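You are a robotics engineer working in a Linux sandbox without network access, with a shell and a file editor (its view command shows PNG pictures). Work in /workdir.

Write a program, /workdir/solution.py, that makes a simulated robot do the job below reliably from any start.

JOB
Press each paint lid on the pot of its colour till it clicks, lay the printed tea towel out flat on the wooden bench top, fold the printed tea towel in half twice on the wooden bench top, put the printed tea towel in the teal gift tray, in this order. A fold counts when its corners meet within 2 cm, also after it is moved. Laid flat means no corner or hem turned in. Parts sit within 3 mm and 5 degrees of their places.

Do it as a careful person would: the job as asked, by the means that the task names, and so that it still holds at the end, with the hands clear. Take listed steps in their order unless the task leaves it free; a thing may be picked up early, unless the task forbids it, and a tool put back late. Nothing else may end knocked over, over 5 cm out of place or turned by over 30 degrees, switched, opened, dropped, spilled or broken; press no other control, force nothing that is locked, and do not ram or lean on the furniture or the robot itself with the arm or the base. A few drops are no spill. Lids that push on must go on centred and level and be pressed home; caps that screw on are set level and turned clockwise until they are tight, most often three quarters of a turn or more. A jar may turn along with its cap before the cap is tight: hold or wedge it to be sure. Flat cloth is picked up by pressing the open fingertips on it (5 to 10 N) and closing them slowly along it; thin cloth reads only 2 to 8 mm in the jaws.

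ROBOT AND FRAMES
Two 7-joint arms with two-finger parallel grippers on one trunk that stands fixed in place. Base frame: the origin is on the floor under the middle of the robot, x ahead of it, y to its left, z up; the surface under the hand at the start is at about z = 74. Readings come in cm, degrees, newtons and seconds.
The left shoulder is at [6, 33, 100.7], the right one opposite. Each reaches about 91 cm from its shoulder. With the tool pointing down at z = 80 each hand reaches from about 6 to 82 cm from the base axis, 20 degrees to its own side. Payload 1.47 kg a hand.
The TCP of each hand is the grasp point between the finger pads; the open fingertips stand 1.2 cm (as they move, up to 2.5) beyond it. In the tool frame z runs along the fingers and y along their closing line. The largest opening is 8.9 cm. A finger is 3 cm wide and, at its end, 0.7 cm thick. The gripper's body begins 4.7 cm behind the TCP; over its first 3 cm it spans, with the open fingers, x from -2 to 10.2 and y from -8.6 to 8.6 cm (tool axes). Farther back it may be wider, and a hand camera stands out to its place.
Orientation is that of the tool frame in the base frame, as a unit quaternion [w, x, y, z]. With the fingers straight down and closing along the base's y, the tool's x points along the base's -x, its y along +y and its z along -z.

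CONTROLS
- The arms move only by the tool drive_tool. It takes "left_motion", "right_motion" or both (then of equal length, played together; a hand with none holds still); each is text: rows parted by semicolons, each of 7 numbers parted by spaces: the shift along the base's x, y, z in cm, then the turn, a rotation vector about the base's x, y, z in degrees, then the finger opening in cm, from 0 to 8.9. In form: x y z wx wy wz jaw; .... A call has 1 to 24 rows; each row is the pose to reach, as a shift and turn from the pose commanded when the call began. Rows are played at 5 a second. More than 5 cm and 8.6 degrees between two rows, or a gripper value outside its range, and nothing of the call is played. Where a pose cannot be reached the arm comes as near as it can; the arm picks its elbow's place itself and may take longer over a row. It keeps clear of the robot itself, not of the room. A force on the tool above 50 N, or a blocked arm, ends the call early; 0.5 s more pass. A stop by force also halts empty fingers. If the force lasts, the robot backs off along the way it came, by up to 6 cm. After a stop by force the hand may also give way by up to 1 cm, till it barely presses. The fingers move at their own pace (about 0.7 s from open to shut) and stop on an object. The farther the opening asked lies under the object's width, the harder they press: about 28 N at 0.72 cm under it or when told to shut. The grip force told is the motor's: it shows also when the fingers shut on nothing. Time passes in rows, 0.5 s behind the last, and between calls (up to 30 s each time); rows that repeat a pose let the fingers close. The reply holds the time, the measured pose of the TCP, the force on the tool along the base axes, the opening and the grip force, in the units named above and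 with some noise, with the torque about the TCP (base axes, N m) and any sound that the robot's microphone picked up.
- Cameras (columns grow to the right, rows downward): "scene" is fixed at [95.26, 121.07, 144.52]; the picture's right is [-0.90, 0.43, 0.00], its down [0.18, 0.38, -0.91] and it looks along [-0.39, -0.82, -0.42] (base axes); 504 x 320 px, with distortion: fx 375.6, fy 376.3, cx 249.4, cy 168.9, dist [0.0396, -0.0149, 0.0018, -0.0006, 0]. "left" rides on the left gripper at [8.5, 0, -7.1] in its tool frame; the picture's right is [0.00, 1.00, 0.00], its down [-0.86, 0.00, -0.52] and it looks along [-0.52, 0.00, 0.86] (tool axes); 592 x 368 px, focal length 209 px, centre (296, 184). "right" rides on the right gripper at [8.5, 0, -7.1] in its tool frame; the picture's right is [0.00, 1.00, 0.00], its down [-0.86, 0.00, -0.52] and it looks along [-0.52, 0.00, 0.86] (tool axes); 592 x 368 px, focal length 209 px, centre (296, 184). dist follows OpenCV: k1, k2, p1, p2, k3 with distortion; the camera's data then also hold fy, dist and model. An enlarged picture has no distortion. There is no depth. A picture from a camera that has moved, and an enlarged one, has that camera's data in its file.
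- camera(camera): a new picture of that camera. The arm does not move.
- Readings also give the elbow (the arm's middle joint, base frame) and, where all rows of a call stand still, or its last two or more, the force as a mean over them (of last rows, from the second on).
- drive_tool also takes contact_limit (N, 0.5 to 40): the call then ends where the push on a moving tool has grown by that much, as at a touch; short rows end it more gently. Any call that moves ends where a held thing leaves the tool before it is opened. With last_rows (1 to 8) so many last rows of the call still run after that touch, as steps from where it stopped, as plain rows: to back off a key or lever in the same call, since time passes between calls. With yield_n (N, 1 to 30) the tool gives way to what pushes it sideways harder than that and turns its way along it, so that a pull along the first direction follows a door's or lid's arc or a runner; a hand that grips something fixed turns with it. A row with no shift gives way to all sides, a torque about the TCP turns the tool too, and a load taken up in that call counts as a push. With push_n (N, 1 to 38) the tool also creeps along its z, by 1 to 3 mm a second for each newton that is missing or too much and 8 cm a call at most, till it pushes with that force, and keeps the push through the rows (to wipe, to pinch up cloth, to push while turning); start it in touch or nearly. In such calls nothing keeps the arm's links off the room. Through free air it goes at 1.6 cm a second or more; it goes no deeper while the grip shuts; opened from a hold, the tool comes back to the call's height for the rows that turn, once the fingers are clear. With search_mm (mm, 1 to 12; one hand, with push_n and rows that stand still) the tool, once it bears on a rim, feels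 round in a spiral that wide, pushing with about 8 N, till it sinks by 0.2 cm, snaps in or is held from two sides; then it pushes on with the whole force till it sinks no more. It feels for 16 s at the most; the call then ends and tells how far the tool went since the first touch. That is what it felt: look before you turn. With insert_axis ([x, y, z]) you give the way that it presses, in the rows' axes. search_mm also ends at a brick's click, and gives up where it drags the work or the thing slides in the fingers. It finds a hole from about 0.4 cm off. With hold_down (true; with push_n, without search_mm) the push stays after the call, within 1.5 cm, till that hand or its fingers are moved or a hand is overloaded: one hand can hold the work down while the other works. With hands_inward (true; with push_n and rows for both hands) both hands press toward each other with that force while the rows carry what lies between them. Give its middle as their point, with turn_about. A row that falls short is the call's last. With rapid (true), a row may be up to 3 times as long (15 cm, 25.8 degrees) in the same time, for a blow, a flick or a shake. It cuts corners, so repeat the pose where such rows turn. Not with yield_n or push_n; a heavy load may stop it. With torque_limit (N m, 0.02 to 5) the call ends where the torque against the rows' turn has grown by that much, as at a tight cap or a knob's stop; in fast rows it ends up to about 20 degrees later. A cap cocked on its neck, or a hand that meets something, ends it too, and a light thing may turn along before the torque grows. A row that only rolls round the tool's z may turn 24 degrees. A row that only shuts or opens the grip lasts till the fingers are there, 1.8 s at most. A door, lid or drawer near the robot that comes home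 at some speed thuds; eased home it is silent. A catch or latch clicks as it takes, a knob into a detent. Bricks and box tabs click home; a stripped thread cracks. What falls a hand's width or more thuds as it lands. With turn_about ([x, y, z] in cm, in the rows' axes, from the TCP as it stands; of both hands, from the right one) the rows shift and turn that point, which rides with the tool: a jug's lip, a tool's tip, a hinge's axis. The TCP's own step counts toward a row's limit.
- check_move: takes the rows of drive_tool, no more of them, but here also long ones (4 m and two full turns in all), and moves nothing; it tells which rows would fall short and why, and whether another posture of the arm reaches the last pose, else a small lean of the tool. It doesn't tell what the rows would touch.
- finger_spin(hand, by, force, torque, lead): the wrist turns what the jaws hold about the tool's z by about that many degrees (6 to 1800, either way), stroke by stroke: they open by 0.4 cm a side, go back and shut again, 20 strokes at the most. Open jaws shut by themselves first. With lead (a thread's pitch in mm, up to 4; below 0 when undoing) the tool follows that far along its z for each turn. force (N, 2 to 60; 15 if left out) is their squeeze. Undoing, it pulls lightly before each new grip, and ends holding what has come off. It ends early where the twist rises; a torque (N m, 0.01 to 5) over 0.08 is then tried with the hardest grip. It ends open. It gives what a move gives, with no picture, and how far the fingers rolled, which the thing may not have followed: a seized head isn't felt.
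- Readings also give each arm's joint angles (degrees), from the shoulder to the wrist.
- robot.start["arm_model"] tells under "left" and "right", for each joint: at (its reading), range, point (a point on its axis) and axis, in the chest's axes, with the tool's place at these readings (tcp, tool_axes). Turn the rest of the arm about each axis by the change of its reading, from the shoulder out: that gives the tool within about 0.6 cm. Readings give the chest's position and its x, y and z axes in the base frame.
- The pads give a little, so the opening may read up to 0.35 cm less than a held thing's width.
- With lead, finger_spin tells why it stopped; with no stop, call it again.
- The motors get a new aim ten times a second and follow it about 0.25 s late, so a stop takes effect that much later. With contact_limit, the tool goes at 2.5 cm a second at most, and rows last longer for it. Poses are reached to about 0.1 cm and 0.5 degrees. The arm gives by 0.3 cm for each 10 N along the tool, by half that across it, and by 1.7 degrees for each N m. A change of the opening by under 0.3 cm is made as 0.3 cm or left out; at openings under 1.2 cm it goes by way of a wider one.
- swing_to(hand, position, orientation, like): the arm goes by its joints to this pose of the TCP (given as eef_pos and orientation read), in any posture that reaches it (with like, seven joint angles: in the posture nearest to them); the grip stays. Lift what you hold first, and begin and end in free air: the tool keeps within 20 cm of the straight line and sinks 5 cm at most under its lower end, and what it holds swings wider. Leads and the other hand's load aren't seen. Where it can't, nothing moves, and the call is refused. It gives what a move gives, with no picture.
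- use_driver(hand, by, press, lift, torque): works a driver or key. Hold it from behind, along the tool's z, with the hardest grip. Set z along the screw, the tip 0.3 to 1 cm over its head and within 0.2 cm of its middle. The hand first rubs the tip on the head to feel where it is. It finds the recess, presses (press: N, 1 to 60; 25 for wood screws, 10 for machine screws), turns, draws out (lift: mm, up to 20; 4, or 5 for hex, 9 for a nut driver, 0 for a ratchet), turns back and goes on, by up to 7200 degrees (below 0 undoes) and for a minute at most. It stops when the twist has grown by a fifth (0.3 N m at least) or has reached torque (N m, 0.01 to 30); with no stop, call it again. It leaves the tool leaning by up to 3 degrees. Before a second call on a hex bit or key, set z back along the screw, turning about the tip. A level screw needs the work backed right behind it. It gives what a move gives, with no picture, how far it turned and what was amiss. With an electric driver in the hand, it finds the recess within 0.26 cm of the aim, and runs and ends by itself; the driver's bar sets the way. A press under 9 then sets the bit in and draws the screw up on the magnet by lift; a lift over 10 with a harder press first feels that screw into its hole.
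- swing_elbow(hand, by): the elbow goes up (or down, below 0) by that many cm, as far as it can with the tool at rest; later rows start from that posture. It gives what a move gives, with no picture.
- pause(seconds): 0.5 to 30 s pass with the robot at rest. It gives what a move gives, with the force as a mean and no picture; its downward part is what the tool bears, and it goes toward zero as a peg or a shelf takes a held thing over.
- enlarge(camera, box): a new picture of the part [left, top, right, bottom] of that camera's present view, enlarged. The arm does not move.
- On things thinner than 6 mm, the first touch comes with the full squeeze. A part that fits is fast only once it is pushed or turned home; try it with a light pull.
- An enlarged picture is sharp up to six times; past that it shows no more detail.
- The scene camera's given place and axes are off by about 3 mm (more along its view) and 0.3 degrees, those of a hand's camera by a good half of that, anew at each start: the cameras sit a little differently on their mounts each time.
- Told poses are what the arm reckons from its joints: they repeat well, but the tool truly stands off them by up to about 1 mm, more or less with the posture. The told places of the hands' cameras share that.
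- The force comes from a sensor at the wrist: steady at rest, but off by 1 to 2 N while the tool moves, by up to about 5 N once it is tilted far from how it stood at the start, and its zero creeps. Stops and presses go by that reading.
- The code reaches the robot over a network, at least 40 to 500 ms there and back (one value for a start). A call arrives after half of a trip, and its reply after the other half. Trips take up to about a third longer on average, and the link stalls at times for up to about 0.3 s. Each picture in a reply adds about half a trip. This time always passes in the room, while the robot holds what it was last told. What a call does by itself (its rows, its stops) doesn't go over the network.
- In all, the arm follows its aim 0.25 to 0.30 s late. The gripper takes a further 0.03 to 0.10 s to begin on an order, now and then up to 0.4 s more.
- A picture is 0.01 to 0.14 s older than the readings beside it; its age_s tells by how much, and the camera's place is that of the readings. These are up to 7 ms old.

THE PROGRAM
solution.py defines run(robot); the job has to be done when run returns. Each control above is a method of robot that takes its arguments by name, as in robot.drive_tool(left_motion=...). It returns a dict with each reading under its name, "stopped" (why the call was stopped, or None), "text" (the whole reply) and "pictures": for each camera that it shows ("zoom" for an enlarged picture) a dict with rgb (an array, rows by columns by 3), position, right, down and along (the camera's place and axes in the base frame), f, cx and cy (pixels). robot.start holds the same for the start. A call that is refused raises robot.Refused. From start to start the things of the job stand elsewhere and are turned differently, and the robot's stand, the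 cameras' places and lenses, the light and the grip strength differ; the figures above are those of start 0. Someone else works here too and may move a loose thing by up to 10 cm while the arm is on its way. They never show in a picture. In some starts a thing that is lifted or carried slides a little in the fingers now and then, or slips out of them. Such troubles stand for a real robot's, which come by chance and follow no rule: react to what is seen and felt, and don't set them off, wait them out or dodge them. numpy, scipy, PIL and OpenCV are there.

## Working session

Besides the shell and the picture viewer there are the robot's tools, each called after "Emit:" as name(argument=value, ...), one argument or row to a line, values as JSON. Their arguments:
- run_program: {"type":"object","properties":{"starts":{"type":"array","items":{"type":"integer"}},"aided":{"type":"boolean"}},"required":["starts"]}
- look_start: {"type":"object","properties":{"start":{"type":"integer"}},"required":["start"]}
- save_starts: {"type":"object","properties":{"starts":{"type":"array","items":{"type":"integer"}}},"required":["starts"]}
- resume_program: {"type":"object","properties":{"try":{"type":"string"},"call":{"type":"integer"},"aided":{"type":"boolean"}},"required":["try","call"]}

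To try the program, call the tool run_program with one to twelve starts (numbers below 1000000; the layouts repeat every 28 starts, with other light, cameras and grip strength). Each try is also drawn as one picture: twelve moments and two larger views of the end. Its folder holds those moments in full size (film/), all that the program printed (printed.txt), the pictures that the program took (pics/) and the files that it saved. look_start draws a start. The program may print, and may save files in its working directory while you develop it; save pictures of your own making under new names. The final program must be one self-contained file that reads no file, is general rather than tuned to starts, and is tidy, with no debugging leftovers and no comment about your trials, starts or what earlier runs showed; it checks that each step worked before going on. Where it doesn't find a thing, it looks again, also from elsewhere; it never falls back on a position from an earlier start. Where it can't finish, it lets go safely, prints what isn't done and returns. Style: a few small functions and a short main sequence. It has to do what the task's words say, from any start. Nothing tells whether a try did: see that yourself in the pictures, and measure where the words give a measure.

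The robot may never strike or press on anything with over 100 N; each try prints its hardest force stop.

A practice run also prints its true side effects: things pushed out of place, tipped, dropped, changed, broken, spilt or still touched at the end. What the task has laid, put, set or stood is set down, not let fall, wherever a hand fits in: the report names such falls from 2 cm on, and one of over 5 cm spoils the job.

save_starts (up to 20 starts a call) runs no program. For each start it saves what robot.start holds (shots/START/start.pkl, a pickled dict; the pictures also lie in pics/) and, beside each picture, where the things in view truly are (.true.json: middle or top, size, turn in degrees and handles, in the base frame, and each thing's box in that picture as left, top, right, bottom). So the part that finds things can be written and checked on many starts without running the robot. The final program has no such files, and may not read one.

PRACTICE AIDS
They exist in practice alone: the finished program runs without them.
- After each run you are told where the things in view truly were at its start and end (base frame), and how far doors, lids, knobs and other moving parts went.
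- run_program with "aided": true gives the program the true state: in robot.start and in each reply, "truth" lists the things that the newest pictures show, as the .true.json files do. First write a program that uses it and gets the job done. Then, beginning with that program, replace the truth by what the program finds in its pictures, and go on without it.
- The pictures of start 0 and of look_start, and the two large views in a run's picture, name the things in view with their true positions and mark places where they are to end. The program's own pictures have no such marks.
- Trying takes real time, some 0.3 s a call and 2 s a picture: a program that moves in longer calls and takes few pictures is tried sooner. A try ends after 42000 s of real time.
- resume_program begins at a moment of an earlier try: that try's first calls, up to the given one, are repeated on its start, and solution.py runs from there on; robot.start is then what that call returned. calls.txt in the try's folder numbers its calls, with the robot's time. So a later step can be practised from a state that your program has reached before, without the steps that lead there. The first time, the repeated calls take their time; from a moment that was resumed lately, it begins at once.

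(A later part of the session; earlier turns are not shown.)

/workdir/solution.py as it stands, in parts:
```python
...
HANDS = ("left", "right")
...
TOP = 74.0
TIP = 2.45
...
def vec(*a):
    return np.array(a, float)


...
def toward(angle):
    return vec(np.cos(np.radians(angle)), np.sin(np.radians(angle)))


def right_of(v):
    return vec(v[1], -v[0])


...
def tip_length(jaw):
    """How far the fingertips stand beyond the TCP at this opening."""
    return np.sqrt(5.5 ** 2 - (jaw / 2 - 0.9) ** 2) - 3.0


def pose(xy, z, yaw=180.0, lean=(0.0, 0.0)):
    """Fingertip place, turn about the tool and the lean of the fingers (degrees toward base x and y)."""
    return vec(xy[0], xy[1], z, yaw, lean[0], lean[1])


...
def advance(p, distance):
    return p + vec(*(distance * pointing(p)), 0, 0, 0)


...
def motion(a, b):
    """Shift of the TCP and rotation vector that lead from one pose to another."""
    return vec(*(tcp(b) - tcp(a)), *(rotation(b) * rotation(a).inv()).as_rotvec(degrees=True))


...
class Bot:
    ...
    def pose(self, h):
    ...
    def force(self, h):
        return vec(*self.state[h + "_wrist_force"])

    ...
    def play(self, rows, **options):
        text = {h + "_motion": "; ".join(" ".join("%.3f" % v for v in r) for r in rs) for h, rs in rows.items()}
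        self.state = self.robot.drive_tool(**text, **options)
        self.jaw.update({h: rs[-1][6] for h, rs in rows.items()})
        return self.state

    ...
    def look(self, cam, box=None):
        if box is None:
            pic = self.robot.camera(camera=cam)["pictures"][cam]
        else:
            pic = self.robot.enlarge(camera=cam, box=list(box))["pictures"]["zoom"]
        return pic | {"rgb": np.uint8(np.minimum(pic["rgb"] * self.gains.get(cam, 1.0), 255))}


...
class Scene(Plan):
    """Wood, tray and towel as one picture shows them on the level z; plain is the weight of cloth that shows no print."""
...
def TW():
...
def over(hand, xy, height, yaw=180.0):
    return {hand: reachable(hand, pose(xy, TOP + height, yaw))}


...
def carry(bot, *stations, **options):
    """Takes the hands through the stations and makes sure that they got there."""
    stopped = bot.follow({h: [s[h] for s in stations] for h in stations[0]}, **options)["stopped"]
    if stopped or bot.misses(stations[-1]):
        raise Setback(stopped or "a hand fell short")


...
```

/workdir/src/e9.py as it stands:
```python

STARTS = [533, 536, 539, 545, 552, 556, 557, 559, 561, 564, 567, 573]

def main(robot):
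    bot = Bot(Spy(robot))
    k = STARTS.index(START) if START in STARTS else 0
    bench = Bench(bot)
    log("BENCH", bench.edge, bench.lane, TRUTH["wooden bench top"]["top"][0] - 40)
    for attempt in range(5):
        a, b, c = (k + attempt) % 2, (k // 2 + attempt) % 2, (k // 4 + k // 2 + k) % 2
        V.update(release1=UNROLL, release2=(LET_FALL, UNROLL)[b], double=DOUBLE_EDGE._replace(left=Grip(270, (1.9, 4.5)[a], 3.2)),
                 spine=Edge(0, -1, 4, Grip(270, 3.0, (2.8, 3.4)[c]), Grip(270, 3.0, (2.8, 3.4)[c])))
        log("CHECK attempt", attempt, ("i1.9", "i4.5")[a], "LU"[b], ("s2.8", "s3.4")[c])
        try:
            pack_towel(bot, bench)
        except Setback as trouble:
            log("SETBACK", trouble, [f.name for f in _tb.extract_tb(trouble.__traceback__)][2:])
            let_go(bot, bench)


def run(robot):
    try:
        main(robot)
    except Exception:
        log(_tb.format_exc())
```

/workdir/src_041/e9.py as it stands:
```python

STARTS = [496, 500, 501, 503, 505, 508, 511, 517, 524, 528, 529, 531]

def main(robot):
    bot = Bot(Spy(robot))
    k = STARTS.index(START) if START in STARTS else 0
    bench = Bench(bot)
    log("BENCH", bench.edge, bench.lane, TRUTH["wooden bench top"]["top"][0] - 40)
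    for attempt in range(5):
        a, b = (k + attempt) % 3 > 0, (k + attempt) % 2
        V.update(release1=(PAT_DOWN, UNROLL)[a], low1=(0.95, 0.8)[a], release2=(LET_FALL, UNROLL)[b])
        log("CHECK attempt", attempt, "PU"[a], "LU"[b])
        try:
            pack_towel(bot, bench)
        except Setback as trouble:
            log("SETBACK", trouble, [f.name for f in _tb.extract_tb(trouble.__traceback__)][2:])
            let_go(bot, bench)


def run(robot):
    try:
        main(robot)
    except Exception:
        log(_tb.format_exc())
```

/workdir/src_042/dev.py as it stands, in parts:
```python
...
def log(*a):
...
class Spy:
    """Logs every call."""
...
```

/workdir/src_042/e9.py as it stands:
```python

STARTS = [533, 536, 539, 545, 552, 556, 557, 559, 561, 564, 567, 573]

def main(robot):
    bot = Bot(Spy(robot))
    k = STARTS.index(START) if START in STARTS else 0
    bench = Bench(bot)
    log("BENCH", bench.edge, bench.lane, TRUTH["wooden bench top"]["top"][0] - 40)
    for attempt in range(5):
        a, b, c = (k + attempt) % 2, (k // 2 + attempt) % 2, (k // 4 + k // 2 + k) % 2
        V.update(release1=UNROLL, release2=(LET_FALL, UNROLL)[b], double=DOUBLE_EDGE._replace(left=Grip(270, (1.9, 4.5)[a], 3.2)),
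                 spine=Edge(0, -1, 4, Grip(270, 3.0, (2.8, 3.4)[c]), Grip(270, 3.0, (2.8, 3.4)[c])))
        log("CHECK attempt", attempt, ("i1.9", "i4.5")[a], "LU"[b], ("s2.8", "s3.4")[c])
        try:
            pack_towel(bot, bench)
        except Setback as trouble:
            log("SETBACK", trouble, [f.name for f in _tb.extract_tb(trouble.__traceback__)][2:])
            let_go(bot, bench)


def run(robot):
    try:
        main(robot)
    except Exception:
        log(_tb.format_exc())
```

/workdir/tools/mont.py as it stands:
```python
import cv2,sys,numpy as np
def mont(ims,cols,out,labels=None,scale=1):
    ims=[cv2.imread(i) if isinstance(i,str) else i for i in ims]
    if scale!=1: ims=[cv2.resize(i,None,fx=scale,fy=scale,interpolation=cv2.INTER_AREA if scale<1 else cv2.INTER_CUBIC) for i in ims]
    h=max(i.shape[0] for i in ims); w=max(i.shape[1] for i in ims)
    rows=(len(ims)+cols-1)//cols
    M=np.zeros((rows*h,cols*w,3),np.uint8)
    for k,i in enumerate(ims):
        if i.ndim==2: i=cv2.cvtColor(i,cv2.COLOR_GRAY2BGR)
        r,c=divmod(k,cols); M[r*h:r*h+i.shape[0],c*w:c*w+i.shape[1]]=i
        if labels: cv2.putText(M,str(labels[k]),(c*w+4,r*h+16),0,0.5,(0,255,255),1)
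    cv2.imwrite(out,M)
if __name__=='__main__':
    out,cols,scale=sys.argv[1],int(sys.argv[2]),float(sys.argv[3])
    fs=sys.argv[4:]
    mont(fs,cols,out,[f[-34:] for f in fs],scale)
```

```bash
cd /workdir; cat > tools/tl.py <<'EOF'
# tl.py RUN start : wall and sim time at each key line
import sys,re
w=t=0
for l in open(f'/workdir/runs/{sys.argv[1]}_start{sys.argv[2]}/log.txt'):
    if l.startswith('#'):
        w=int(re.search(r'\[(\d+)\]',l)[1]); m=re.search(r't=([\d.]+)',l); t=float(m[1]) if m else t; n=l.split()[0]
    elif l.startswith(('VIEW_flat','COMBED','HELD','CORNERS','JUDGE','HUNG','INTRAY','SETBACK','CHECK','FETCHED','TIP','EARS')):
        print(n,w,t,l[:60].strip())
EOF
python tools/tl.py 042 536; python tools/tl.py 042 556; sed -n '/def put_in_tray/,/^def let_go/p' src_037/cloth.py; grep -n "def iron" -A14 src_034/cloth.py; grep -n "def fold_across" -A16 src_034/cloth.py; head -4 src_034/devcloth.py src_030/devcloth.py; cat src_034/e9.py | head -14
```

```text
#2 4 5.3 CHECK attempt 0 i4.5 L s3.4
#8 14 16.9 VIEW_flat 0 False None 0.36 TW (72.5 37.9 0.1) (65.1 37.4 0.
#21 146 50.6 FETCHED TW (47.7 -5.2 1.4) (57.1 -9.1 0.8) (72.1 4.1 0.6) (5
#32 272 79.3 TIP 3.0 41.26 [] 0.25 [2.1, 22.1, 34.7, 37.6] [36.6, 20.0, 6
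#50 457 123.5 TIP 3.0 50.55 [([35.0, -12.5], np.float64(0.0))] 0.22 [35.7,
#61 586 146.0 EARS [57.22, -3.91] 26.41 [] [26.5, 1.9, 43.6, 47.2] [0.3, 2
#75 765 178.2 COMBED [30.6, -14.41] TW (79.2 -30.4 0.1) (78.4 -4.1 0.8) (3
#81 773 188.0 VIEW_flat 1 False 90 0.95 TW (79.2 -30.4 0.1) (78.4 -4.1 0.8
#91 818 203.0 HELD True 0.25 0.25 [36.04, 3.43, 76.47] [33.02, -26.39, 76.
#99 919 221.9 COMBED [30.6, -14.41] TW (30.5 -30.6 1.1) (31.7 3.9 0.1) (79
#104 925 227.5 VIEW_flat 2 True 90 1.05 TW (30.5 -30.6 1.1) (31.7 3.9 0.1)
#114 964 241.1 HELD True 0.29 0.22 [34.73, 2.27, 76.64] [33.65, -28.78, 76.
#134 1078 265.2 CORNERS 0 [57.34, 5.1] [58.18, -29.71] TW (58.0 -30.2 0.7) (
#141 1086 275.1 SETBACK the edge is out of shape ['finish', 'fold_across', '
#146 1091 284.5 CHECK attempt 1 i1.9 U s3.4
#151 1097 290.1 VIEW_flat 0 False None 0.54 TW (58.0 -30.2 0.7) (57.9 3.6 2.
#162 1232 319.8 TIP 3.0 35.57 [] 0.25 [1.6, 26.8, 25.1, 3.0] [36.0, 23.2, 12
#181 1421 366.7 TIP 3.0 36.56 [] 0.32 [29.9, 17.3, 17.4, 30.0] [8.9, 21.3, 2
#201 1627 415.3 TIP 3.0 33.47 [] 0.32 [12.9, 30.9, 30.2, 10.9] [28.2, 5.7, 1
#219 1809 460.9 TIP 3.0 33.73 [] 0.43 [24.0, 4.6, 9.8, 26.2] [18.7, 30.8, 30
#227 1849 474.6 SETBACK no two opposite corners found ['spread', 'take_diago
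#237 1858 486.8 VIEW_flat 1 False None 0.25 TW (69.3 -19.6 0.1) (78.2 -26.9
#248 1974 518.4 TIP 3.0 54.02 [] 0.22 [42.8, 36.7, 3.2, 21.1] [2.7, 11.5, 43
#259 2114 541.8 EARS [62.21, -6.24] 31.87 [([62.3, -6.3], np.float64(0.1), -
#273 2300 574.1 COMBED [30.6, -14.41] TW (78.7 1.7 2.5) (79.1 -31.8 0.6) (30
#279 2309 583.8 VIEW_flat 2 False 90 1.02 TW (78.7 1.7 2.5) (79.1 -31.8 0.6)
#289 2355 599.8 HELD True 0.22 0.97 [35.33, 1.43, 76.46] [33.4, -28.53, 76.4
#297 2433 619.2 COMBED [30.6, -14.41] TW (30.2 4.5 0.6) (29.4 -30.5 0.1) (78
#302 2439 625.6 VIEW_flat 3 True 90 1.06 TW (30.2 4.5 0.6) (29.4 -30.5 0.1)
#312 2480 641.2 HELD True 0.25 0.32 [32.7, 2.74, 76.6] [32.67, -28.36, 76.5]
#332 2599 666.4 CORNERS 0 [56.26, 1.98] [58.83, -32.5] TW (57.4 1.6 1.7) (60
#349 2670 690.0 HELD True 0.4 0.25 [55.94, -5.86, 79.65] [37.06, -9.0, 79.8]
#363 2773 712.6 JUDGE TW (60.6 -15.9 1.0) (60.9 -14.7 0.2) (60.6 -14.0 0.1)
#376 2853 730.0 HELD False 1.15 0.4 [55.98, -1.67, 79.62] [36.93, -4.66, 79.
#391 2950 749.9 HELD True 0.43 0.36 [55.25, -2.02, 79.54] [37.18, -4.74, 79.
#393 2982 755.9 HUNG TW (57.8 36.3 7.4) (57.3 36.7 8.4) (56.2 35.6 7.8) (59.
#404 3056 776.4 INTRAY TW (49.6 35.6 2.0) (48.7 36.4 0.8) (48.7 35.3 0.7) (4
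#419 3129 800.2 INTRAY TW (50.5 35.2 1.5) (49.4 36.2 0.5) (49.3 34.9 0.7) (4
#419 3129 800.2 CHECK attempt 2 i4.5 L s3.4
#424 3134 806.3 VIEW_flat 0 False None 0.29 TW (50.5 35.2 1.5) (49.4 36.2 0.
#2 5 5.2 CHECK attempt 0 i4.5 L s2.8
#8 13 15.5 VIEW_flat 0 False None 0.23 TW (67.9 40.7 0.1) (60.5 40.2 0.
#21 133 44.2 FETCHED TW (45.8 1.9 0.1) (50.7 1.9 3.6) (65.8 13.4 0.4) (51
#32 238 70.2 TIP 3.0 49.4 [([31.1, -10.6], np.float64(0.0))] 0.17 [2.0, 2
#42 346 90.6 EARS [43.01, 6.46] 14.32 [] [46.9, 43.2, 1.1, 6.7] [45.8, 33
#53 481 115.2 EARS [45.64, -12.03] 27.76 [] [41.6, 36.9, 1.1, 7.3] [15.4,
#69 640 143.8 COMBED [27.0, -10.56] TW (59.1 -28.5 0.1) (39.4 -9.8 0.1) (7
#75 647 153.1 VIEW_flat 1 False None 0.59 TW (59.1 -28.5 0.1) (39.4 -9.8 0
#86 788 181.8 TIP 3.0 45.35 [] 0.56 [38.7, 25.2, 7.7, 18.7] [0.4, 16.5, 40
#96 919 201.7 EARS [40.65, -2.46] 16.55 [] [0.6, 14.1, 49.4, 26.1] [17.5,
#106 1039 223.9 EARS [57.61, 9.57] 28.6 [([57.5, 10.3], np.float64(0.0), -35
#121 1165 252.9 COMBED [27.0, -10.56] TW (74.0 6.4 0.1) (71.7 -24.4 0.1) (26
#126 1170 258.9 VIEW_flat 2 False 90 0.8 TW (74.0 6.4 0.1) (71.7 -24.4 0.1)
#136 1217 272.1 HELD True 0.25 0.25 [32.08, -1.71, 76.36] [30.0, -19.16, 76.
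#137 1226 274.2 SETBACK stopped in row 6 (left hand): the held thing left th
#149 1281 291.8 VIEW_flat 3 False False 0.38 TW (55.7 -0.5 1.5) (44.4 -30.4
#160 1396 319.6 TIP 3.0 39.62 [] 0.25 [35.7, 26.5, 10.9, 26.0] [3.6, 14.4, 3
#178 1543 360.1 TIP 3.0 53.21 [([47.4, -0.2], np.float64(0.0))] 0.2 [3.0, 20
#189 1661 381.7 EARS [50.36, 0.22] 23.29 [([50.8, 0.3], np.float64(0.0), 1)]
#205 1803 412.8 COMBED [27.0, -10.56] TW (26.0 -28.0 1.6) (24.9 6.5 0.1) (74
#210 1807 418.8 VIEW_flat 4 True 90 1.03 TW (26.0 -28.0 1.6) (24.9 6.5 0.1)
#220 1832 430.4 HELD True 0.25 0.2 [28.01, 4.41, 76.51] [28.59, -25.9, 76.64
#228 1901 449.1 COMBED [27.0, -10.56] TW (74.3 -27.8 0.1) (74.0 6.6 1.7) (26
#233 1906 454.9 VIEW_flat 5 True 90 1.05 TW (74.3 -27.8 0.1) (74.0 6.6 1.7)
#243 1937 467.2 HELD True 0.28 0.28 [29.51, 8.64, 76.61] [27.94, -22.83, 76.
#263 2020 485.0 CORNERS 0 [56.22, 6.26] [61.08, -28.55] TW (64.0 -27.8 0.1)
#280 2092 504.8 HELD True 0.95 0.28 [54.2, -2.21, 79.74] [37.46, -4.43, 79.7
#294 2153 519.6 JUDGE TW (63.6 -13.9 0.1) (44.8 7.9 1.0) (62.2 -13.5 1.2) (6
#294 2153 519.6 SETBACK gross fold 2 ['finish', 'GROSS2']
#299 2158 526.2 CHECK attempt 1 i1.9 U s2.8
#304 2163 531.1 VIEW_flat 0 False None 0.31 TW (63.6 -13.9 0.1) (44.8 7.9 1.
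#315 2324 560.7 TIP 3.0 46.13 [([53.6, 2.7], np.float64(0.09))] 0.36 [37.6,
#326 2461 581.8 EARS [51.83, 2.36] 23.85 [([51.9, 2.8], np.float64(0.0), -1)
#335 2549 597.0 SETBACK stopped in row 8 (right hand): the held thing left t
#347 2602 615.5 VIEW_flat 1 False None 0.26 TW (62.6 4.1 1.6) (56.8 5.3 0.1)
def put_in_tray(bot, bench, scene):
    """Lifts the folded towel by its open side, so that the corners are held together, and lays it in with its fold first."""
    hold, across = take_edge(bot, bench, scene, V["fourfold"]), bench.tray_way
    start, angle, far = hold.ends.mean(0) + (9 if hold.edge.way else 2) * Y, nearest_turn(heading(way_of(hold.ends)), 90), right_of(across)
    way = (0, 0.1, 11), (0.05, 0.25, 17), (0.2, 0.45, 21), (0.5, 0.7, 22), (1, 1, 22)
    carry(bot, *(hold.poses(start + (bench.tray + 10 * far - start) * gone, toward(angle + (90 - angle) * turned), -1, z) for gone, turned, z in way), step=3.5)
    bot.look("scene"); bot.look("left"); bot.look("right"); log("HUNG", TW())
    descent = (10, 16.5), (5, 15), (1, 12), (-2.5, 8), (-5, 5.5)
    carry(bot, *(hold.poses(bench.tray + far * ahead, across, -1, z) for ahead, z in descent), step=2)
    lay_edge(bot, hold, bench.tray - 9 * far, across, -1, 1.3, LET_FALL)


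def let_go(bot, bench):
464:def fold_across(bot, bench, scene):
465-    """Turns the left half over onto the right one."""
466-    arc = (25, 13, 0), (16, 12, 0), (10, 9, 0.4), (6, 7, 0.7)
467-    hold, ends = turn_over(bot, bench, scene, V["double"], (0, min(-12, bench.tray[1] - 35)), None, arc, 1.1)
468-    across = way_of(ends)
469-    middle = ends[0] + across * (V["along2"] - hold.length / 2) + right_of(across) * V["beyond2"]
470-    lay_edge(bot, hold, middle, across, 1, 0.88, LET_FALL)
471-    return bench.close_view(middle + Y * SHORT / 4)
472-
473-
474-def put_in_tray(bot, bench, scene):
475-    """Lifts the folded towel by its open side, so that the corners are held together, and lays it in with its fold first."""
476-    hold, across, side = take_edge(bot, bench, scene, V["fourfold"]), bench.tray_way, V["side"]
477-    start, angle, out = hold.ends.mean(0) + 9 * Y, heading(way_of(hold.ends)) % 360, side * right_of(across)
478-    way = (0, 0.1, 11), (0.05, 0.25, 17), (0.2, 0.45, 21), (0.5, 0.7, 22), (1, 1, 22)
479-    carry(bot, *(hold.poses(start + (bench.tray - 9 * out - start) * gone, toward(angle + (90 - angle) * turned), 0, z) for gone, turned, z in way), step=3.5)
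480-    bot.look("scene"); bot.look("left"); bot.look("right"); log("HUNG", TW())
==> src_034/devcloth.py <==


V = {"beyond1": (-0.35, 0.35), "beyond2": -0.3, "along2": 1.0, "side": -1}


==> src_030/devcloth.py <==


V = {"short1": 0.35, "short2": -0.6, "aside": 0}


STARTS = [281, 284, 287, 293, 300, 304, 305, 307, 309, 312, 315, 321]

def main(robot):
    bot = Bot(Spy(robot))
    k = STARTS.index(START) if START in STARTS else 0
    V.update(double=DOUBLE_EDGE._replace(left=Grip(270, INSET, (1.9, 2.6)[k % 2])),
             fourfold=FOURFOLD_EDGE._replace(right=Grip(90, INSET, (2.2, 3.0)[k // 2 % 2])),
             side=(-1, -1, 1)[k % 3])
    log("VARIANT", V)
    bench = Bench(bot)
    log("BENCH", bench.edge, bench.lane, TRUTH["wooden bench top"]["top"][0] - 40)
    for _ in range(5):
        try:
```

```bash
cd /workdir; python tools/f3.py 042 - "CORNERS 0,JUDGE" | grep -v "flat[0-9]* z.*F1 R(4" | sed 's/flat[0-9]* z([^)]*)//' | grep -v SETBACK | cut -c1-130; grep -n "DOUBLE_EDGE =\|SINGLE_EDGE =" src_030/cloth.py src_034/cloth.py; cat src_030/e9.py | head -16; python tools/f3.py 030 - "CORNERS 0" | grep "F1 R" | cut -c1-130;  python tools/f3.py 034 - "CORNERS 0,FOLDED" | grep "F1 R" | cut -c1-130
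```

```text
== 533 [] 2691 s
     T0.23/0.23 F1 R(-0.1 -1.4) L( 0.1  1.0) z( 0.1  1.6  2.0  0.4)
    JUDGE  (-0.3 -0.2  0.1) (-0.3  1.1  0.1) ( 0.7  0.7  0.1) (-0.0 -1.6  1.7) xy 2.6 3d 3.1 T0.23/1.09
    F0.99/0.4 T0.36/1.06 CHECK attempt 1 i4.5 U s2.8
== 536 [] 3134 s
     T0.29/0.22 F1 R( 0.7 -0.5) L( 1.6  1.5) z( 1.1  0.7  2.1  1.0)
    CHECK attempt 1 i1.9 U s3.4
     T0.25/0.32 F1 R( 1.6 -0.2) L(-1.0  0.8) z( 0.5  2.2  1.7  0.1)
    JUDGE  ( 0.5 -0.9  0.1) ( 0.8 -0.2  0.2) ( 0.5  1.0  1.0) (-1.9  0.0  2.1) xy 2.7 3d 3.3 T0.4/0.25
    F1.15/0.4 T0.43/0.36 CHECK attempt 2 i4.5 L s3.4
== 539 [] 2908 s
     T0.24/0.24 F1 R( 0.1  1.4) L(-0.1  1.7) z( 0.3  1.6  4.1  1.2)
    JUDGE  (-1.0  1.5  0.1) (-0.2  0.1  0.2) ( 2.5 -1.0  0.2) (-1.2 -0.5  2.5) xy 4.2 3d 4.4 T0.32/0.24
    T0.56/0.41 CHECK attempt 1 i4.5 L s3.4
     T0.24/0.27 F1 R( 0.2  0.5) L(-1.2  0.7) z( 0.3  1.0  0.1  0.1)
    JUDGE  (-0.2 -0.0  0.1) (-0.3  0.1  0.3) ( 1.2  0.3  2.5) (-0.7 -0.3  3.1) xy 2.0 3d 3.1 T0.32/0.44
    CHECK attempt 2 i1.9 U s3.4
== 545 [] 2805 s
     T0.27/0.27 F1 R( 1.3 -1.0) L( 0.1  0.9) z( 1.0  1.7  0.8  0.9)
    JUDGE  ( 1.0  0.9  0.2) (-0.0  1.9  1.2) ( 0.4  2.1  2.1) (-1.2 -4.8  0.8) xy 7.1 3d 7.2 T0.34/0.27
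    CHECK attempt 1 i1.9 L s2.8
== 552 [] 3159 s
     T0.29/0.2 F1 R(-0.2 -0.1) L( 0.4  0.3) z( 0.1  0.2  1.6  0.8)
    JUDGE  (-0.5  0.9  0.1) (-0.4  1.0  0.2) ( 0.5  0.4  0.8) ( 0.3 -2.2  2.3) xy 3.3 3d 3.9 T0.32/1.12
    CHECK attempt 1 i4.5 U s3.4
     T0.24/0.24 F1 R( 0.1 -1.5) L(-1.8  1.6) z( 0.6  0.3  1.2  0.1)
    JUDGE  ( 0.1 -0.7  0.4) ( 0.0  0.8  0.3) ( 1.3 -0.5  0.1) (-1.5  0.4  1.2) xy 2.9 3d 3.1 T0.36/1.08
    F1.27/0.36 F1.32/0.4 T0.6/0.43 CHECK attempt 2 i1.9 L s3.4
== 556 [] 2602 s
     T0.28/0.28 F1 R( 2.0 -0.1) L( 0.2  0.6) z( 0.1  2.1  1.7  1.7)
    JUDGE  ( 5.3  5.5  0.1) ( 4.2  5.7  1.8) ( 3.9  5.1  1.2) (-13.5 -16.3  1.0) xy 28.8 3d 28.8 T0.95/0.28
    CHECK attempt 1 i1.9 U s2.8
== 557 [] 3351 s
     T0.21/0.28 F1 R( 0.2  0.4) L(-1.8  1.6) z( 0.1  0.3  0.4  0.5)
    JUDGE  ( 1.2 -0.6  0.1) ( 0.9 -0.9  0.3) ( 0.3  1.1  0.6) (-2.5  0.4  0.7) xy 3.8 3d 3.9 T0.21/0.28
    T0.32/0.28 CHECK attempt 1 i4.5 L s2.8
     T0.28/0.21 F1 R( 0.3 -1.1) L( 1.4  0.6) z( 0.1  0.5  1.9  0.1)
    JUDGE  ( 0.0  0.4  0.1) (-0.5  1.4  0.7) ( 0.3 -0.1  2.0) ( 0.1 -1.8  2.3) xy 3.3 3d 3.6 T0.76/0.32
    F0.85/0.44 T0.44/0.44 CHECK attempt 2 i1.9 U s2.8
== 559 [] 2729 s
     T0.23/0.23 F1 R( 0.2 -0.7) L( 0.3  0.7) z( 0.2  0.2  2.1  0.1)
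    JUDGE  (-0.5  0.3  0.1) (-0.2  0.8  0.1) ( 0.8  0.6  0.1) (-0.1 -1.7  2.8) xy 2.5 3d 3.7 T0.79/0.96
    F1.06/0.43 T0.43/0.69 CHECK attempt 1 i1.9 L s3.4
== 561 [] 2794 s
     T0.25/0.29 F1 R( 1.3 -0.3) L( 0.3  0.7) z( 0.3  1.7  0.6  0.5)
    JUDGE  ( 4.6  6.0  0.1) ( 4.0  5.8  1.0) ( 5.0  5.2  1.6) (-13.7 -16.9  1.1) xy 29.3 3d 29.3 T1.08/0.36
    CHECK attempt 1 i4.5 U s2.8
== 564 [] 2710 s
     T0.24/0.24 F1 R( 1.4 -0.5) L( 0.2  0.7) z( 0.1  2.2  1.6  1.4)
    JUDGE  ( 0.3  0.0  0.1) (-0.2  0.6  0.4) (-0.5  0.1  0.5) ( 0.5 -0.8  1.3) xy 1.6 3d 1.8 T0.84/0.35
    F1.17/0.44 T0.55/0.48 CHECK attempt 1 i1.9 U s3.4
== 567 [] 2783 s
     T0.92/0.28 F1 R( 2.0 -0.6) L( 0.6  0.8) z( 0.8  1.4  1.6  1.2)
    JUDGE  ( 1.2  0.8  0.5) (-0.5  1.2  0.7) ( 1.2  0.9  0.6) (-2.0 -2.9  2.8) xy 5.0 3d 5.4 T0.32/0.32
    CHECK attempt 1 i4.5 L s3.4
     T0.2/0.24 F1 R( 0.3  0.2) L(-0.1  0.5) z( 0.1  0.5  0.5  0.5)
    JUDGE  ( 4.4  4.8  0.1) ( 3.9  4.8  0.3) ( 5.6  3.4  1.2) (-13.9 -13.0  0.9) xy 25.5 3d 25.5 T1.04/0.4
    CHECK attempt 2 i1.9 U s3.4
== 573 [] 2843 s
     T0.21/0.23 F1 R( 0.9  0.1) L( 7.7  0.2) z( 0.1  0.9  2.2  0.9)
    CHECK attempt 1 i1.9 L s2.8
     Traceback (most recent call last):
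src_030/cloth.py:13:SINGLE_EDGE = Edge(90, -1, 1, Grip(270, INSET), Grip(90, INSET))
src_030/cloth.py:14:DOUBLE_EDGE = Edge(0, -1, 2, Grip(270, 0, 1.4, 45, True), Grip(270, 2.8, 3.2))
src_034/cloth.py:13:SINGLE_EDGE = Edge(90, -1, 1, Grip(270, INSET), Grip(90, INSET))
src_034/cloth.py:14:DOUBLE_EDGE = Edge(0, -1, 2, Grip(270, INSET, 2.2), Grip(270, 2.8, 3.2))

STARTS = [225, 228, 231, 237, 244, 248, 249, 251, 272, 279, 256, 276]

def main(robot):
    bot = Bot(Spy(robot))
    k = STARTS.index(START) if START in STARTS else 0
    corner = [Grip(270, 1.5, 3.2), Grip(270, 0, 3.0, 45), Grip(270, 0, 1.4, 45, True), Grip(270, -0.9, 2.2, 70, True)][k % 4]
    if k % 4 == 3:
        corner = Grip(270, -1.9, 3.4, 70, True)
    V.update(double=DOUBLE_EDGE._replace(left=corner), short2=[0.1, -0.2, -0.6, -0.3][k % 4])
    if k % 4 < 2:
        V.update(fourfold=FOURFOLD_EDGE._replace(right=corner._replace(yaw=90)))
    log("VARIANT", V)
    bench = Bench(bot)
    log("BENCH", bench.edge, bench.lane, TRUTH["wooden bench top"]["top"][0] - 40)
    paints = PaintSet(bot)
    flat3 z( 1.6  0.1  0.1  1.6) T0.26/0.26 F1 R( 0.6  0.4) L( 1.7  0.5) z( 1.2  1.9  1.4  1.1)
    flat2 z( 1.6  0.1  0.3  1.6) T0.19/0.23 F1 R( 1.1  0.4) L( 1.1  0.0) z( 0.8  2.3  0.4  0.3)
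    flat2 z( 1.7  0.1  0.1  0.1) T0.25/0.25 F1 R( 0.4 -0.2) L( 1.6 -0.6) z( 1.2  2.0  1.8  0.1)
    flat2 z( 1.5  1.1  0.6  1.6) T0.28/0.2 F1 R( 1.0  0.4) L( 0.2  1.0) z( 1.1  0.3  1.4  1.2)
    flat2 z( 1.5  0.1  0.5  1.6) T0.27/0.27 F1 R( 0.4  1.1) L(-0.2  0.5) z( 1.3  1.3  1.1  1.1)
    flat2 z( 1.6  0.1  0.7  1.6) T0.24/0.24 F1 R( 0.4  0.3) L( 0.3  0.2) z( 1.5  1.6  0.9  0.8)
    flat2 z( 0.8  1.1  1.2  0.1) T0.23/0.29 F1 R( 0.4  0.9) L( 0.4  0.7) z( 0.4  1.1  2.6  0.1)
    flat2 z( 1.6  1.7  0.1  1.5) T0.27/0.2 F1 R( 0.5  0.4) L( 0.4  0.5) z( 0.4  0.5  1.7  0.4)
    flat2 z( 1.2  1.3  0.1  1.6) T0.24/0.2 F1 R( 1.1 -0.1) L( 0.4  0.7) z( 0.3  0.5  1.6  1.0)
```

```bash
cd /workdir; cat tools/pl.py; cat tools/common.py; python tools/pl.py 042 533:JUDGE,536:JUDGE,539:JUDGE,552:JUDGE,557:JUDGE,564:JUDGE 3 17 0.08
```

```text
# pl.py RUN start:KEY[:off[:nth]],... cols half cell : plan views centred on the towel's true middle, with true corners (L1..L4 unlabelled)
import sys; sys.path.insert(0,'/workdir/tools')
from mv import *
run,keys,cols,half,cell=sys.argv[1:6]; half=float(half); cell=float(cell)
ims=[];lab=[]
for k in keys.split(','):
    a=k.split(':'); f=picbefore(f'/workdir/runs/{run}_start{a[0]}',a[1],*map(int,a[2:]))
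    if not f: continue
    pic=loadpic(f); T=truth_of(f)['printed tea towel']; c=np.array(T['own_corners']); t=np.array((T.get('centre') or T.get('middle'))[:2])
    P=G['Plan'](pic,74.6,t-half,t+half,cell); im=np.uint8(P.rgb[:,:,::-1]).copy()
    for p in c: cv2.circle(im,tuple(int(v) for v in ((p[:2]-P.low)/P.cell)[::-1]),3,(255,0,255),1)
    ims.append(im[::-1,::-1].copy()); lab.append(k)
mont(ims,int(cols),'/workdir/tmp/a.png',lab,1.0)
import sys,json,glob,os,pickle,cv2,numpy as np
sys.path.insert(0,'/workdir/tools')
from mont import mont
import re
GAINS={}
def loadpic(f,raw=False):
    p=json.load(open(f[:-4]+'.json'))
    for k in ('position','right','down','along'): p[k]=np.array(p[k],float)
    p['rgb']=cv2.imread(f)[:,:,::-1].copy(); p['file']=f
    if not raw and '/runs/' in f and not f.endswith('scene.png'):
        d=os.path.dirname(os.path.dirname(f)); cam=f[:-4].split('_')[-1]
        if cam=='zoom':
            ps=[q for q in sorted(glob.glob(d+'/pics/*.png')) if not os.path.basename(q).startswith('000')]
            cam=re.search(r'PIC %d (\w+)'%ps.index(f),open(d+'/log.txt').read()).group(1)
        if cam!='scene':
            if (d,cam) not in GAINS: GAINS[d,cam]=src('base','geom')['white_balance'](loadpic(d+'/pics/000_%s.png'%cam,True))
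            p['rgb']=np.uint8(np.minimum(p['rgb']*GAINS[d,cam],255))
    return p
def runpics(r):
    return [loadpic(f) for f in sorted(glob.glob(f'/workdir/runs/{r}/pics/*.png')) if not os.path.basename(f).startswith('000')]
def start(s): return pickle.load(open(f'/workdir/shots/{s}/start.pkl','rb'))
def truth(s): return {t['name']:t for t in json.load(open(f'/workdir/shots/{s%28}/pics/000_scene.true.json'))['things']}
def src(*names):
    g={}
    exec(''.join(open(f'/workdir/src/{n}.py').read() for n in names),g)
    return g
```

View /workdir/tmp/a.png

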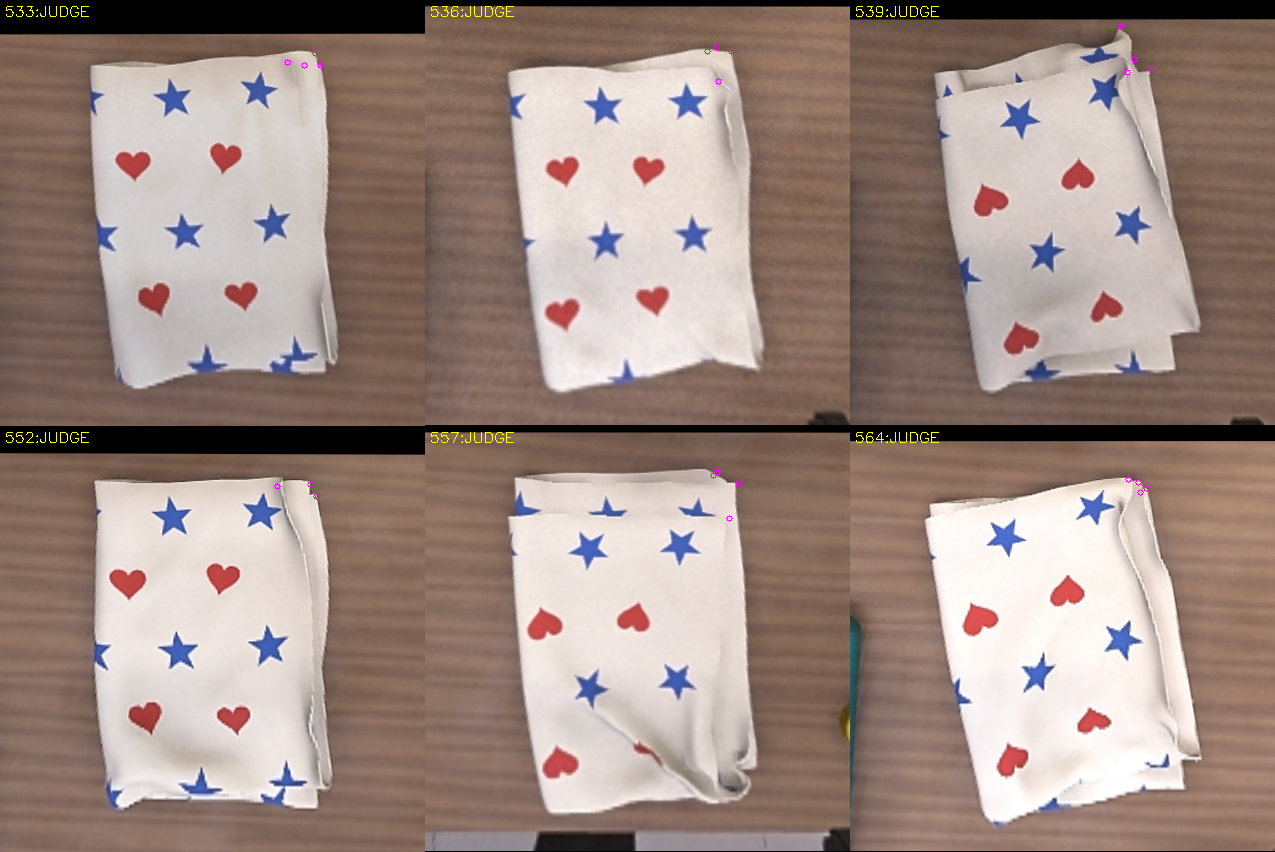

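```bash
cd /workdir
cat > tmp/el.py <<'EOF'
import numpy as np
from scipy.optimize import minimize
a=1.21;N=14
def shape(th):
    return np.r_[0,np.cumsum(a*np.cos(th))],np.r_[0,np.cumsum(a*np.sin(th))]
def E(th,c):
    x,z=shape(th); d=np.diff(np.r_[0,th])
    return c**3/a*0.5*np.sum(d*d)+a*np.sum(z[:-1])+a/2*z[-1]
def solve(th,c,s,h):
    cons=[{'type':'eq','fun':lambda t:[shape(t)[0][-1]-(N*a-s),shape(t)[1][-1]-h]},{'type':'ineq','fun':lambda t:shape(t)[1][1:-1]}]
    r=minimize(E,th,args=(c,),constraints=cons,method='SLSQP',options=dict(maxiter=400,ftol=1e-11)); return r.x,r.fun
for c in (1.5,2.2,3.0):
    print('c',c,'  rows h, cols s: slope of last cell / V:P angle / max hinge')
    for h in (0.5,1,2,3,4,5,6):
        row=[]
        for s in (0.5,1,1.5,2,3,4,5,6):
            th=np.zeros(N); th[-6:]=np.linspace(0.1,0.8,6)
            th,e=solve(th,c,s,h); P=(solve(th,c,s+.02,h)[1]-e)/.02; V=(solve(th,c,s,h+.02)[1]-e)/.02
            row.append('%4d/%4d/%2d'%(np.degrees(th[-1]),np.degrees(np.arctan2(V,P)),np.degrees(abs(np.diff(th)).max())))
        print(h,' | '.join(row))
EOF
python tmp/el.py; grep -n "CORNERS 0" -B3 runs/042_start{533,552,564,559}/log.txt | cut -c1-230; cat src/e21.py
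```

```text
c 1.5   rows h, cols s: slope of last cell / V:P angle / max hinge
0.5  110/   0/117 |  126/ -90/132 |  154/-118/154 |  144/-111/151 |  210/ -90/143 |  209/-113/115 |  155/ -49/155 |  155/ -51/155
1  109/-135/8147519 |  120/-134/67681 |  107/  44/12599 |  -61/   9/107 |  181/ -80/122 |  187/ -94/108 |  195/ -70/112 |  124/ -39/124
2   36/ 136/10 |   65/  71/34 |   89/  -7/49 |  110/ -33/64 |  136/ -43/75 |  153/ -26/95 |  168/ -23/86 |   21/-120/157
3   26/ 150/ 2 |   47/ 125/12 |   67/ 101/24 |   82/  83/34 |  111/  44/54 |  129/  34/59 |  138/  40/75 |  148/  41/81
4   18/ 157/ 0 |   38/ 138/ 5 |   53/ 122/11 |   66/ 107/20 |   89/  85/35 |  108/  69/48 |  120/  62/56 |  128/  59/56
5   15/ 112/ 0 |   31/ 146/ 2 |   45/ 132/ 6 |   56/ 120/11 |   76/ 100/22 |   91/  86/35 |  104/  77/46 |  112/  71/55
6   17/  85/ 0 |   20/ -98/ 0 |   38/ 139/ 3 |   49/ 128/ 6 |   66/ 110/14 |   80/  97/24 |   92/  87/35 |  100/  81/44
c 2.2   rows h, cols s: slope of last cell / V:P angle / max hinge
0.5  357/ -90/545375 |  126/ -90/132 |  136/-149/143 |  144/ 180/151 |  210/ -94/143 | -125/  62/65 |  155/ -69/155 |  225/-112/85
1   37/-133/42 |  124/  62/547198 |  129/   0/133 |  130/ -62/126 |  -89/  41/56 | -112/  53/63 |  203/-100/102 |  124/ -72/124
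2   36/ 128/10 |   66/ -10/32 |   89/ -37/49 |  110/ -52/64 |  137/ -58/75 |  161/ -75/84 |  173/ -72/79 | -261/ 128/102
3   26/ 150/ 2 |   47/ 121/11 |   68/  67/22 |   85/  17/33 |  113/ -24/50 |  133/ -32/55 |  150/ -43/56 |  160/ -39/62
4   18/ 157/ 1 |   38/ 138/ 5 |   53/ 119/11 |   67/  99/18 |   92/  58/31 |  112/  30/41 |  127/  22/46 |  140/  15/48
5   15/ 174/ 0 |   31/ 146/ 2 |   44/ 131/ 6 |   56/ 118/10 |   78/  93/20 |   95/  74/29 |  110/  60/35 |  122/  52/41
6   17/-140/ 0 |   20/-153/ 0 |   38/ 139/ 3 |   49/ 127/ 6 |   67/ 108/13 |   83/  92/21 |   96/  80/27 |  108/  70/32
c 3.0   rows h, cols s: slope of last cell / V:P angle / max hinge
0.5  110/  41/117 |  110/ -90/115 |  136/-156/143 |  144/ -90/151 |  210/ -96/143 |  216/-112/111 |  155/ -78/155 |  155/ -79/155
1  104/  47/106 |   33/ -10/25 |  123/ -97/51839 |  130/ -63/126 |  181/ -89/122 |  194/ -99/101 |  205/-103/100 |  124/ -81/124
2   36/  91/10 |   66/ -27/32 |  -40/   7/33 |  110/ -56/64 |  139/ -66/71 |   56/ -18/38 |   55/ -17/43 |  189/ -91/67
3   26/ 149/ 3 |   48/  99/11 |   68/  -2/22 |  -28/ -10/42 |  -51/   7/38 |  136/ -59/56 | -306/ 140/129 |  164/ -67/57
4   17/ 157/ 1 |   37/ 136/ 5 |   53/ 109/11 |   68/  64/17 |   95/  -9/30 |  115/ -29/38 |  132/ -41/43 |  145/ -48/45
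5   15/  90/ 0 |   31/ 146/ 2 |   44/ 130/ 5 |   57/ 112/10 |   79/  71/19 |   99/  29/26 |  115/   7/31 |  128/  -4/35
6   17/ 165/ 0 |   20/ 157/ 0 |   38/ 138/ 3 |   49/ 126/ 6 |   68/ 102/12 |   85/  77/18 |  101/  57/23 |  113/  43/27
runs/042_start533/log.txt-232-#160 [1409] t=351.0  l n=1 [57.86, 3.42, 84.01, 273.4, 0.08, -0.08] F[-0.6, 0.7, 0.1] w8.88 j7=132 | r n=1 [59.9, -27.71, 84.07, 93.65, 0.0, 0.0] F[0.3, 0.0, 0.0] w8.88 j7=92 |   
runs/042_start533/log.txt-233-#161 [1410] PIC 41 left [176, 85, 416, 234] [[62.7, -29.2, 75.6], [60.8, 5.4, 76.0], [60.9, 6.4, 74.4], [62.6, -27.8, 74.1]] 0.51 76.0
runs/042_start533/log.txt-234-#162 [1410] PIC 42 right [176, 85, 416, 234] [[62.7, -29.2, 75.6], [60.8, 5.4, 76.0], [60.9, 6.4, 74.4], [62.6, -27.8, 74.1]] 0.51 76.0
runs/042_start533/log.txt:235:CORNERS 0 [61.53, 5.18] [61.97, -28.52] TW (62.7 -29.2 1.6) (60.8 5.4 2.0) (60.9 6.4 0.4) (62.6 -27.8 0.1) xy 35.6 xyz 35.7 open 0.51 top 2.0
--
runs/042_start552/log.txt-186-#131 [999] t=248.3  l n=1 [54.46, 7.21, 83.89, 273.97, -0.49, -0.02] F[-0.1, -0.2, -0.1] w8.83 j7=88 | r n=1 [56.75, -23.66, 83.9, 93.89, 0.16, 0.01] F[-0.1, 0.0, -0.3] w8.88 j7=87 |   
runs/042_start552/log.txt-187-#132 [999] PIC 34 left [176, 85, 416, 234] [[58.9, -25.2, 74.2], [57.6, 8.8, 75.6], [58.0, 9.1, 74.8], [58.7, -25.1, 74.1]] 0.52 75.7
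runs/042_start552/log.txt-188-#133 [1000] PIC 35 right [176, 85, 416, 234] [[58.9, -25.2, 74.2], [57.6, 8.8, 75.6], [58.0, 9.1, 74.8], [58.7, -25.1, 74.1]] 0.52 75.7
runs/042_start552/log.txt:189:CORNERS 0 [58.05, 9.68] [58.83, -25.13] TW (58.9 -25.2 0.2) (57.6 8.8 1.6) (58.0 9.1 0.8) (58.7 -25.1 0.1) xy 34.3 xyz 34.3 open 0.52 top 1.7
--
runs/042_start552/log.txt-534-#367 [2666] t=647.4  l n=1 [52.82, 3.61, 84.0, 275.11, -0.09, 0.24] F[-0.1, -0.1, -0.4] w8.88 j7=92 | r n=1 [55.53, -26.03, 83.93, 95.59, -0.16, -0.01] F[-0.7, 0.1, -0.1] w8.88 j7=93 |   
runs/042_start552/log.txt-535-#368 [2666] PIC 104 left [176, 85, 416, 234] [[58.1, 5.1, 75.2], [59.0, -29.2, 74.3], [59.1, -27.7, 74.6], [56.3, 6.7, 74.1]] 0.51 76.2
runs/042_start552/log.txt-536-#369 [2667] PIC 105 right [176, 85, 416, 234] [[58.1, 5.1, 75.2], [59.0, -29.2, 74.3], [59.1, -27.7, 74.6], [56.3, 6.7, 74.1]] 0.51 76.2
runs/042_start552/log.txt:537:CORNERS 0 [56.26, 6.61] [57.71, -27.94] TW (58.1 5.1 1.2) (59.0 -29.2 0.3) (59.1 -27.7 0.6) (56.3 6.7 0.1) xy 36.0 xyz 36.0 open 0.51 top 2.2
--
runs/042_start564/log.txt-188-#128 [947] t=236.3  l n=1 [51.77, -1.07, 84.03, 280.3, -0.09, 0.07] F[0.7, 0.2, -0.8] w8.89 j7=147 | r n=1 [57.43, -31.8, 83.97, 100.55, 0.15, 0.18] F[0.1, 0.0, 0.0] w8.89 j7=73 |   
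runs/042_start564/log.txt-189-#129 [947] PIC 33 left [176, 85, 416, 234] [[61.0, -32.3, 74.1], [54.7, 1.8, 75.4], [54.5, 1.1, 75.6], [59.6, -32.8, 76.2]] 0.51 76.2
runs/042_start564/log.txt-190-#130 [948] PIC 34 right [176, 85, 416, 234] [[61.0, -32.3, 74.1], [54.7, 1.8, 75.4], [54.5, 1.1, 75.6], [59.6, -32.8, 76.2]] 0.51 76.2
runs/042_start564/log.txt:191:CORNERS 0 [55.06, 1.64] [59.63, -32.9] TW (61.0 -32.3 0.1) (54.7 1.8 1.4) (54.5 1.1 1.6) (59.6 -32.8 2.2) xy 34.9 xyz 35.0 open 0.51 top 2.2
--
runs/042_start559/log.txt-307-#217 [2061] t=467.4  l n=1 [57.12, 1.79, 83.96, 275.19, 0.08, -0.08] F[0.0, -0.2, 0.0] w8.88 j7=98 | r n=1 [60.08, -29.32, 83.92, 95.43, 0.08, 0.08] F[0.0, -0.1, 0.2] w8.84 j7=86 |   
runs/042_start559/log.txt-308-#218 [2061] PIC 47 left [176, 85, 416, 234] [[63.1, 3.2, 76.1], [64.0, -31.3, 74.2], [64.2, -30.6, 74.2], [63.4, 3.9, 74.1]] 0.5 76.2
runs/042_start559/log.txt-309-#219 [2062] PIC 48 right [176, 85, 416, 234] [[63.1, 3.2, 76.1], [64.0, -31.3, 74.2], [64.2, -30.6, 74.2], [63.4, 3.9, 74.1]] 0.5 76.2
runs/042_start559/log.txt:310:CORNERS 0 [60.63, 3.9] [62.23, -30.33] TW (63.1 3.2 2.1) (64.0 -31.3 0.2) (64.2 -30.6 0.2) (63.4 3.9 0.1) xy 35.2 xyz 35.2 open 0.5 top 2.2

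def run(robot):
    try:
        bot = Bot(Spy(robot))
        hold = Hold(DOUBLE_EDGE, np.array([[60., -8], [36, -8]]))
        carry(bot, above(hold.bites, 10), jaw=OPEN)
        for t in (0.21, -0.2):
            stroke(bot, hold.bites, (4.4, 3.9), t, 0, 13, (5.5, 3, 1.5), True)
            log(bot.state["text"])
        carry(bot, above(hold.bites, 10), jaw=OPEN)
    except Exception:
        log(_tb.format_exc())
```

```bash
cd /workdir; cat >> src/dev.py <<'EOF'


def resumed(robot, folder):
    """A bot for a resumed try, with the white balance of that try's first pictures."""
    pics = {}
    for h in HANDS:
        p = _json.load(open("/workdir/runs/%s/pics/000_%s.json" % (folder, h)))
        pics[h] = {k: np.array(v, float) if k in ("position", "right", "down", "along") else v for k, v in p.items()}
        pics[h]["rgb"] = cv2.imread("/workdir/runs/%s/pics/000_%s.png" % (folder, h))[:, :, ::-1].copy()
    spy = Spy(robot)
    spy.start = dict(robot.start, pictures=pics)
    return Bot(spy)
EOF
cat > src/e22.py <<'EOF'

def edge_at(bot, h, spot, out):
    scene = Scene(bot.look(h), TOP + 0.15, (spot - 6, spot + 6), 0.05, 0.01)
    points = scene.points()
    points = points[abs((points - spot) @ right_of(out)) < 1.5]
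    return spot + out * (np.percentile((points - spot) @ out, 99.7))


def page(bot, h, spot, out, yaw, s0, path, tag):
    jaw, tilt = 7.0, 3.5
    def at(edge, s, z):
        p = pose(edge - out * (s + jaw / 2), TOP + z + np.radians(tilt) * jaw / 2, yaw, -out * tilt)
        return advance(p, TIP - tip_length(jaw))
    carry(bot, {h: at(spot, -2, 7)}, jaw=jaw)
    edge = edge_at(bot, h, spot, out)
    carry(bot, {h: at(edge, -0.7, 1.0)})
    zero = bot.force(h)[2]
    base = -0.05
    for _ in range(4):
        carry(bot, {h: at(edge, -0.7, base)}, step=0.5)
        press = bot.force(h)[2] - zero
        if 1.2 < press < 5:
            break
        base += np.clip((press - 2.5) / 25, -0.1, 0.3)
    now = at(edge, -0.7, base)
    bot.play({h: [[*motion(now, at(edge, s, z)), jaw] for s, z in [(-0.2, base), (s0, base), (s0, base)] + [(s0 + s, z) for s, z in path]]})
    bot.look(h, (146, 110, 446, 297))
    log("TOPPED", tag, s0, edge, press, base, TW())
    s, z = path[-1]
    now = at(edge, s0 + s, z)
    bot.play({h: [[*motion(now, at(edge, s0 + s + ds, zz)), jaw] for ds, zz in ((0.2, z - 0.6), (0.3, z - 1.3), (0.3, z - 2), (0.3, 0.8))]})
    bot.look(h, (146, 110, 446, 297))
    log("SUNK", tag, s0, TW())
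    carry(bot, {h: at(edge, -2, 0.8)}, {h: at(edge, -2, 7)}, step=2)
    return edge


PATH = (0.1, 0.25), (0.2, 0.55), (0.35, 1), (0.6, 1.5), (1, 2), (1.5, 2.5), (2.1, 2.9), (2.8, 3.2)


def run(robot):
    try:
        bot = resumed(robot, "042_start552")
        carry(bot, over("right", (45, -35), 22, 90))
        corner, along = vec(58, 9.1), toward(183.5)
        out = right_of(along)
        for inset, s0 in ((9, 0.3), (9, 0.7), (1.7, 0.3), (1.7, 0.7), (16, 0.1), (16, 0.5), (21, 0.3), (21, 1.0)):
            page(bot, "left", corner + inset * along, out, 183.5, s0, PATH, "i%g" % inset)
    except Exception:
        log(_tb.format_exc())
EOF
tools/mk.sh e22; python -c "
exec(open('/workdir/solution.py').read())
print(right_of(toward(183.5)))"; sed -n 129,133p runs/042_start552/calls.txt | cut -c1-150
```

```text
[-0.06104854  0.9981348 ]
129 245.3 s enlarge
130 246.8 s drive_tool
131 248.3 s drive_tool
132 248.5 s enlarge
133 248.8 s enlarge
```

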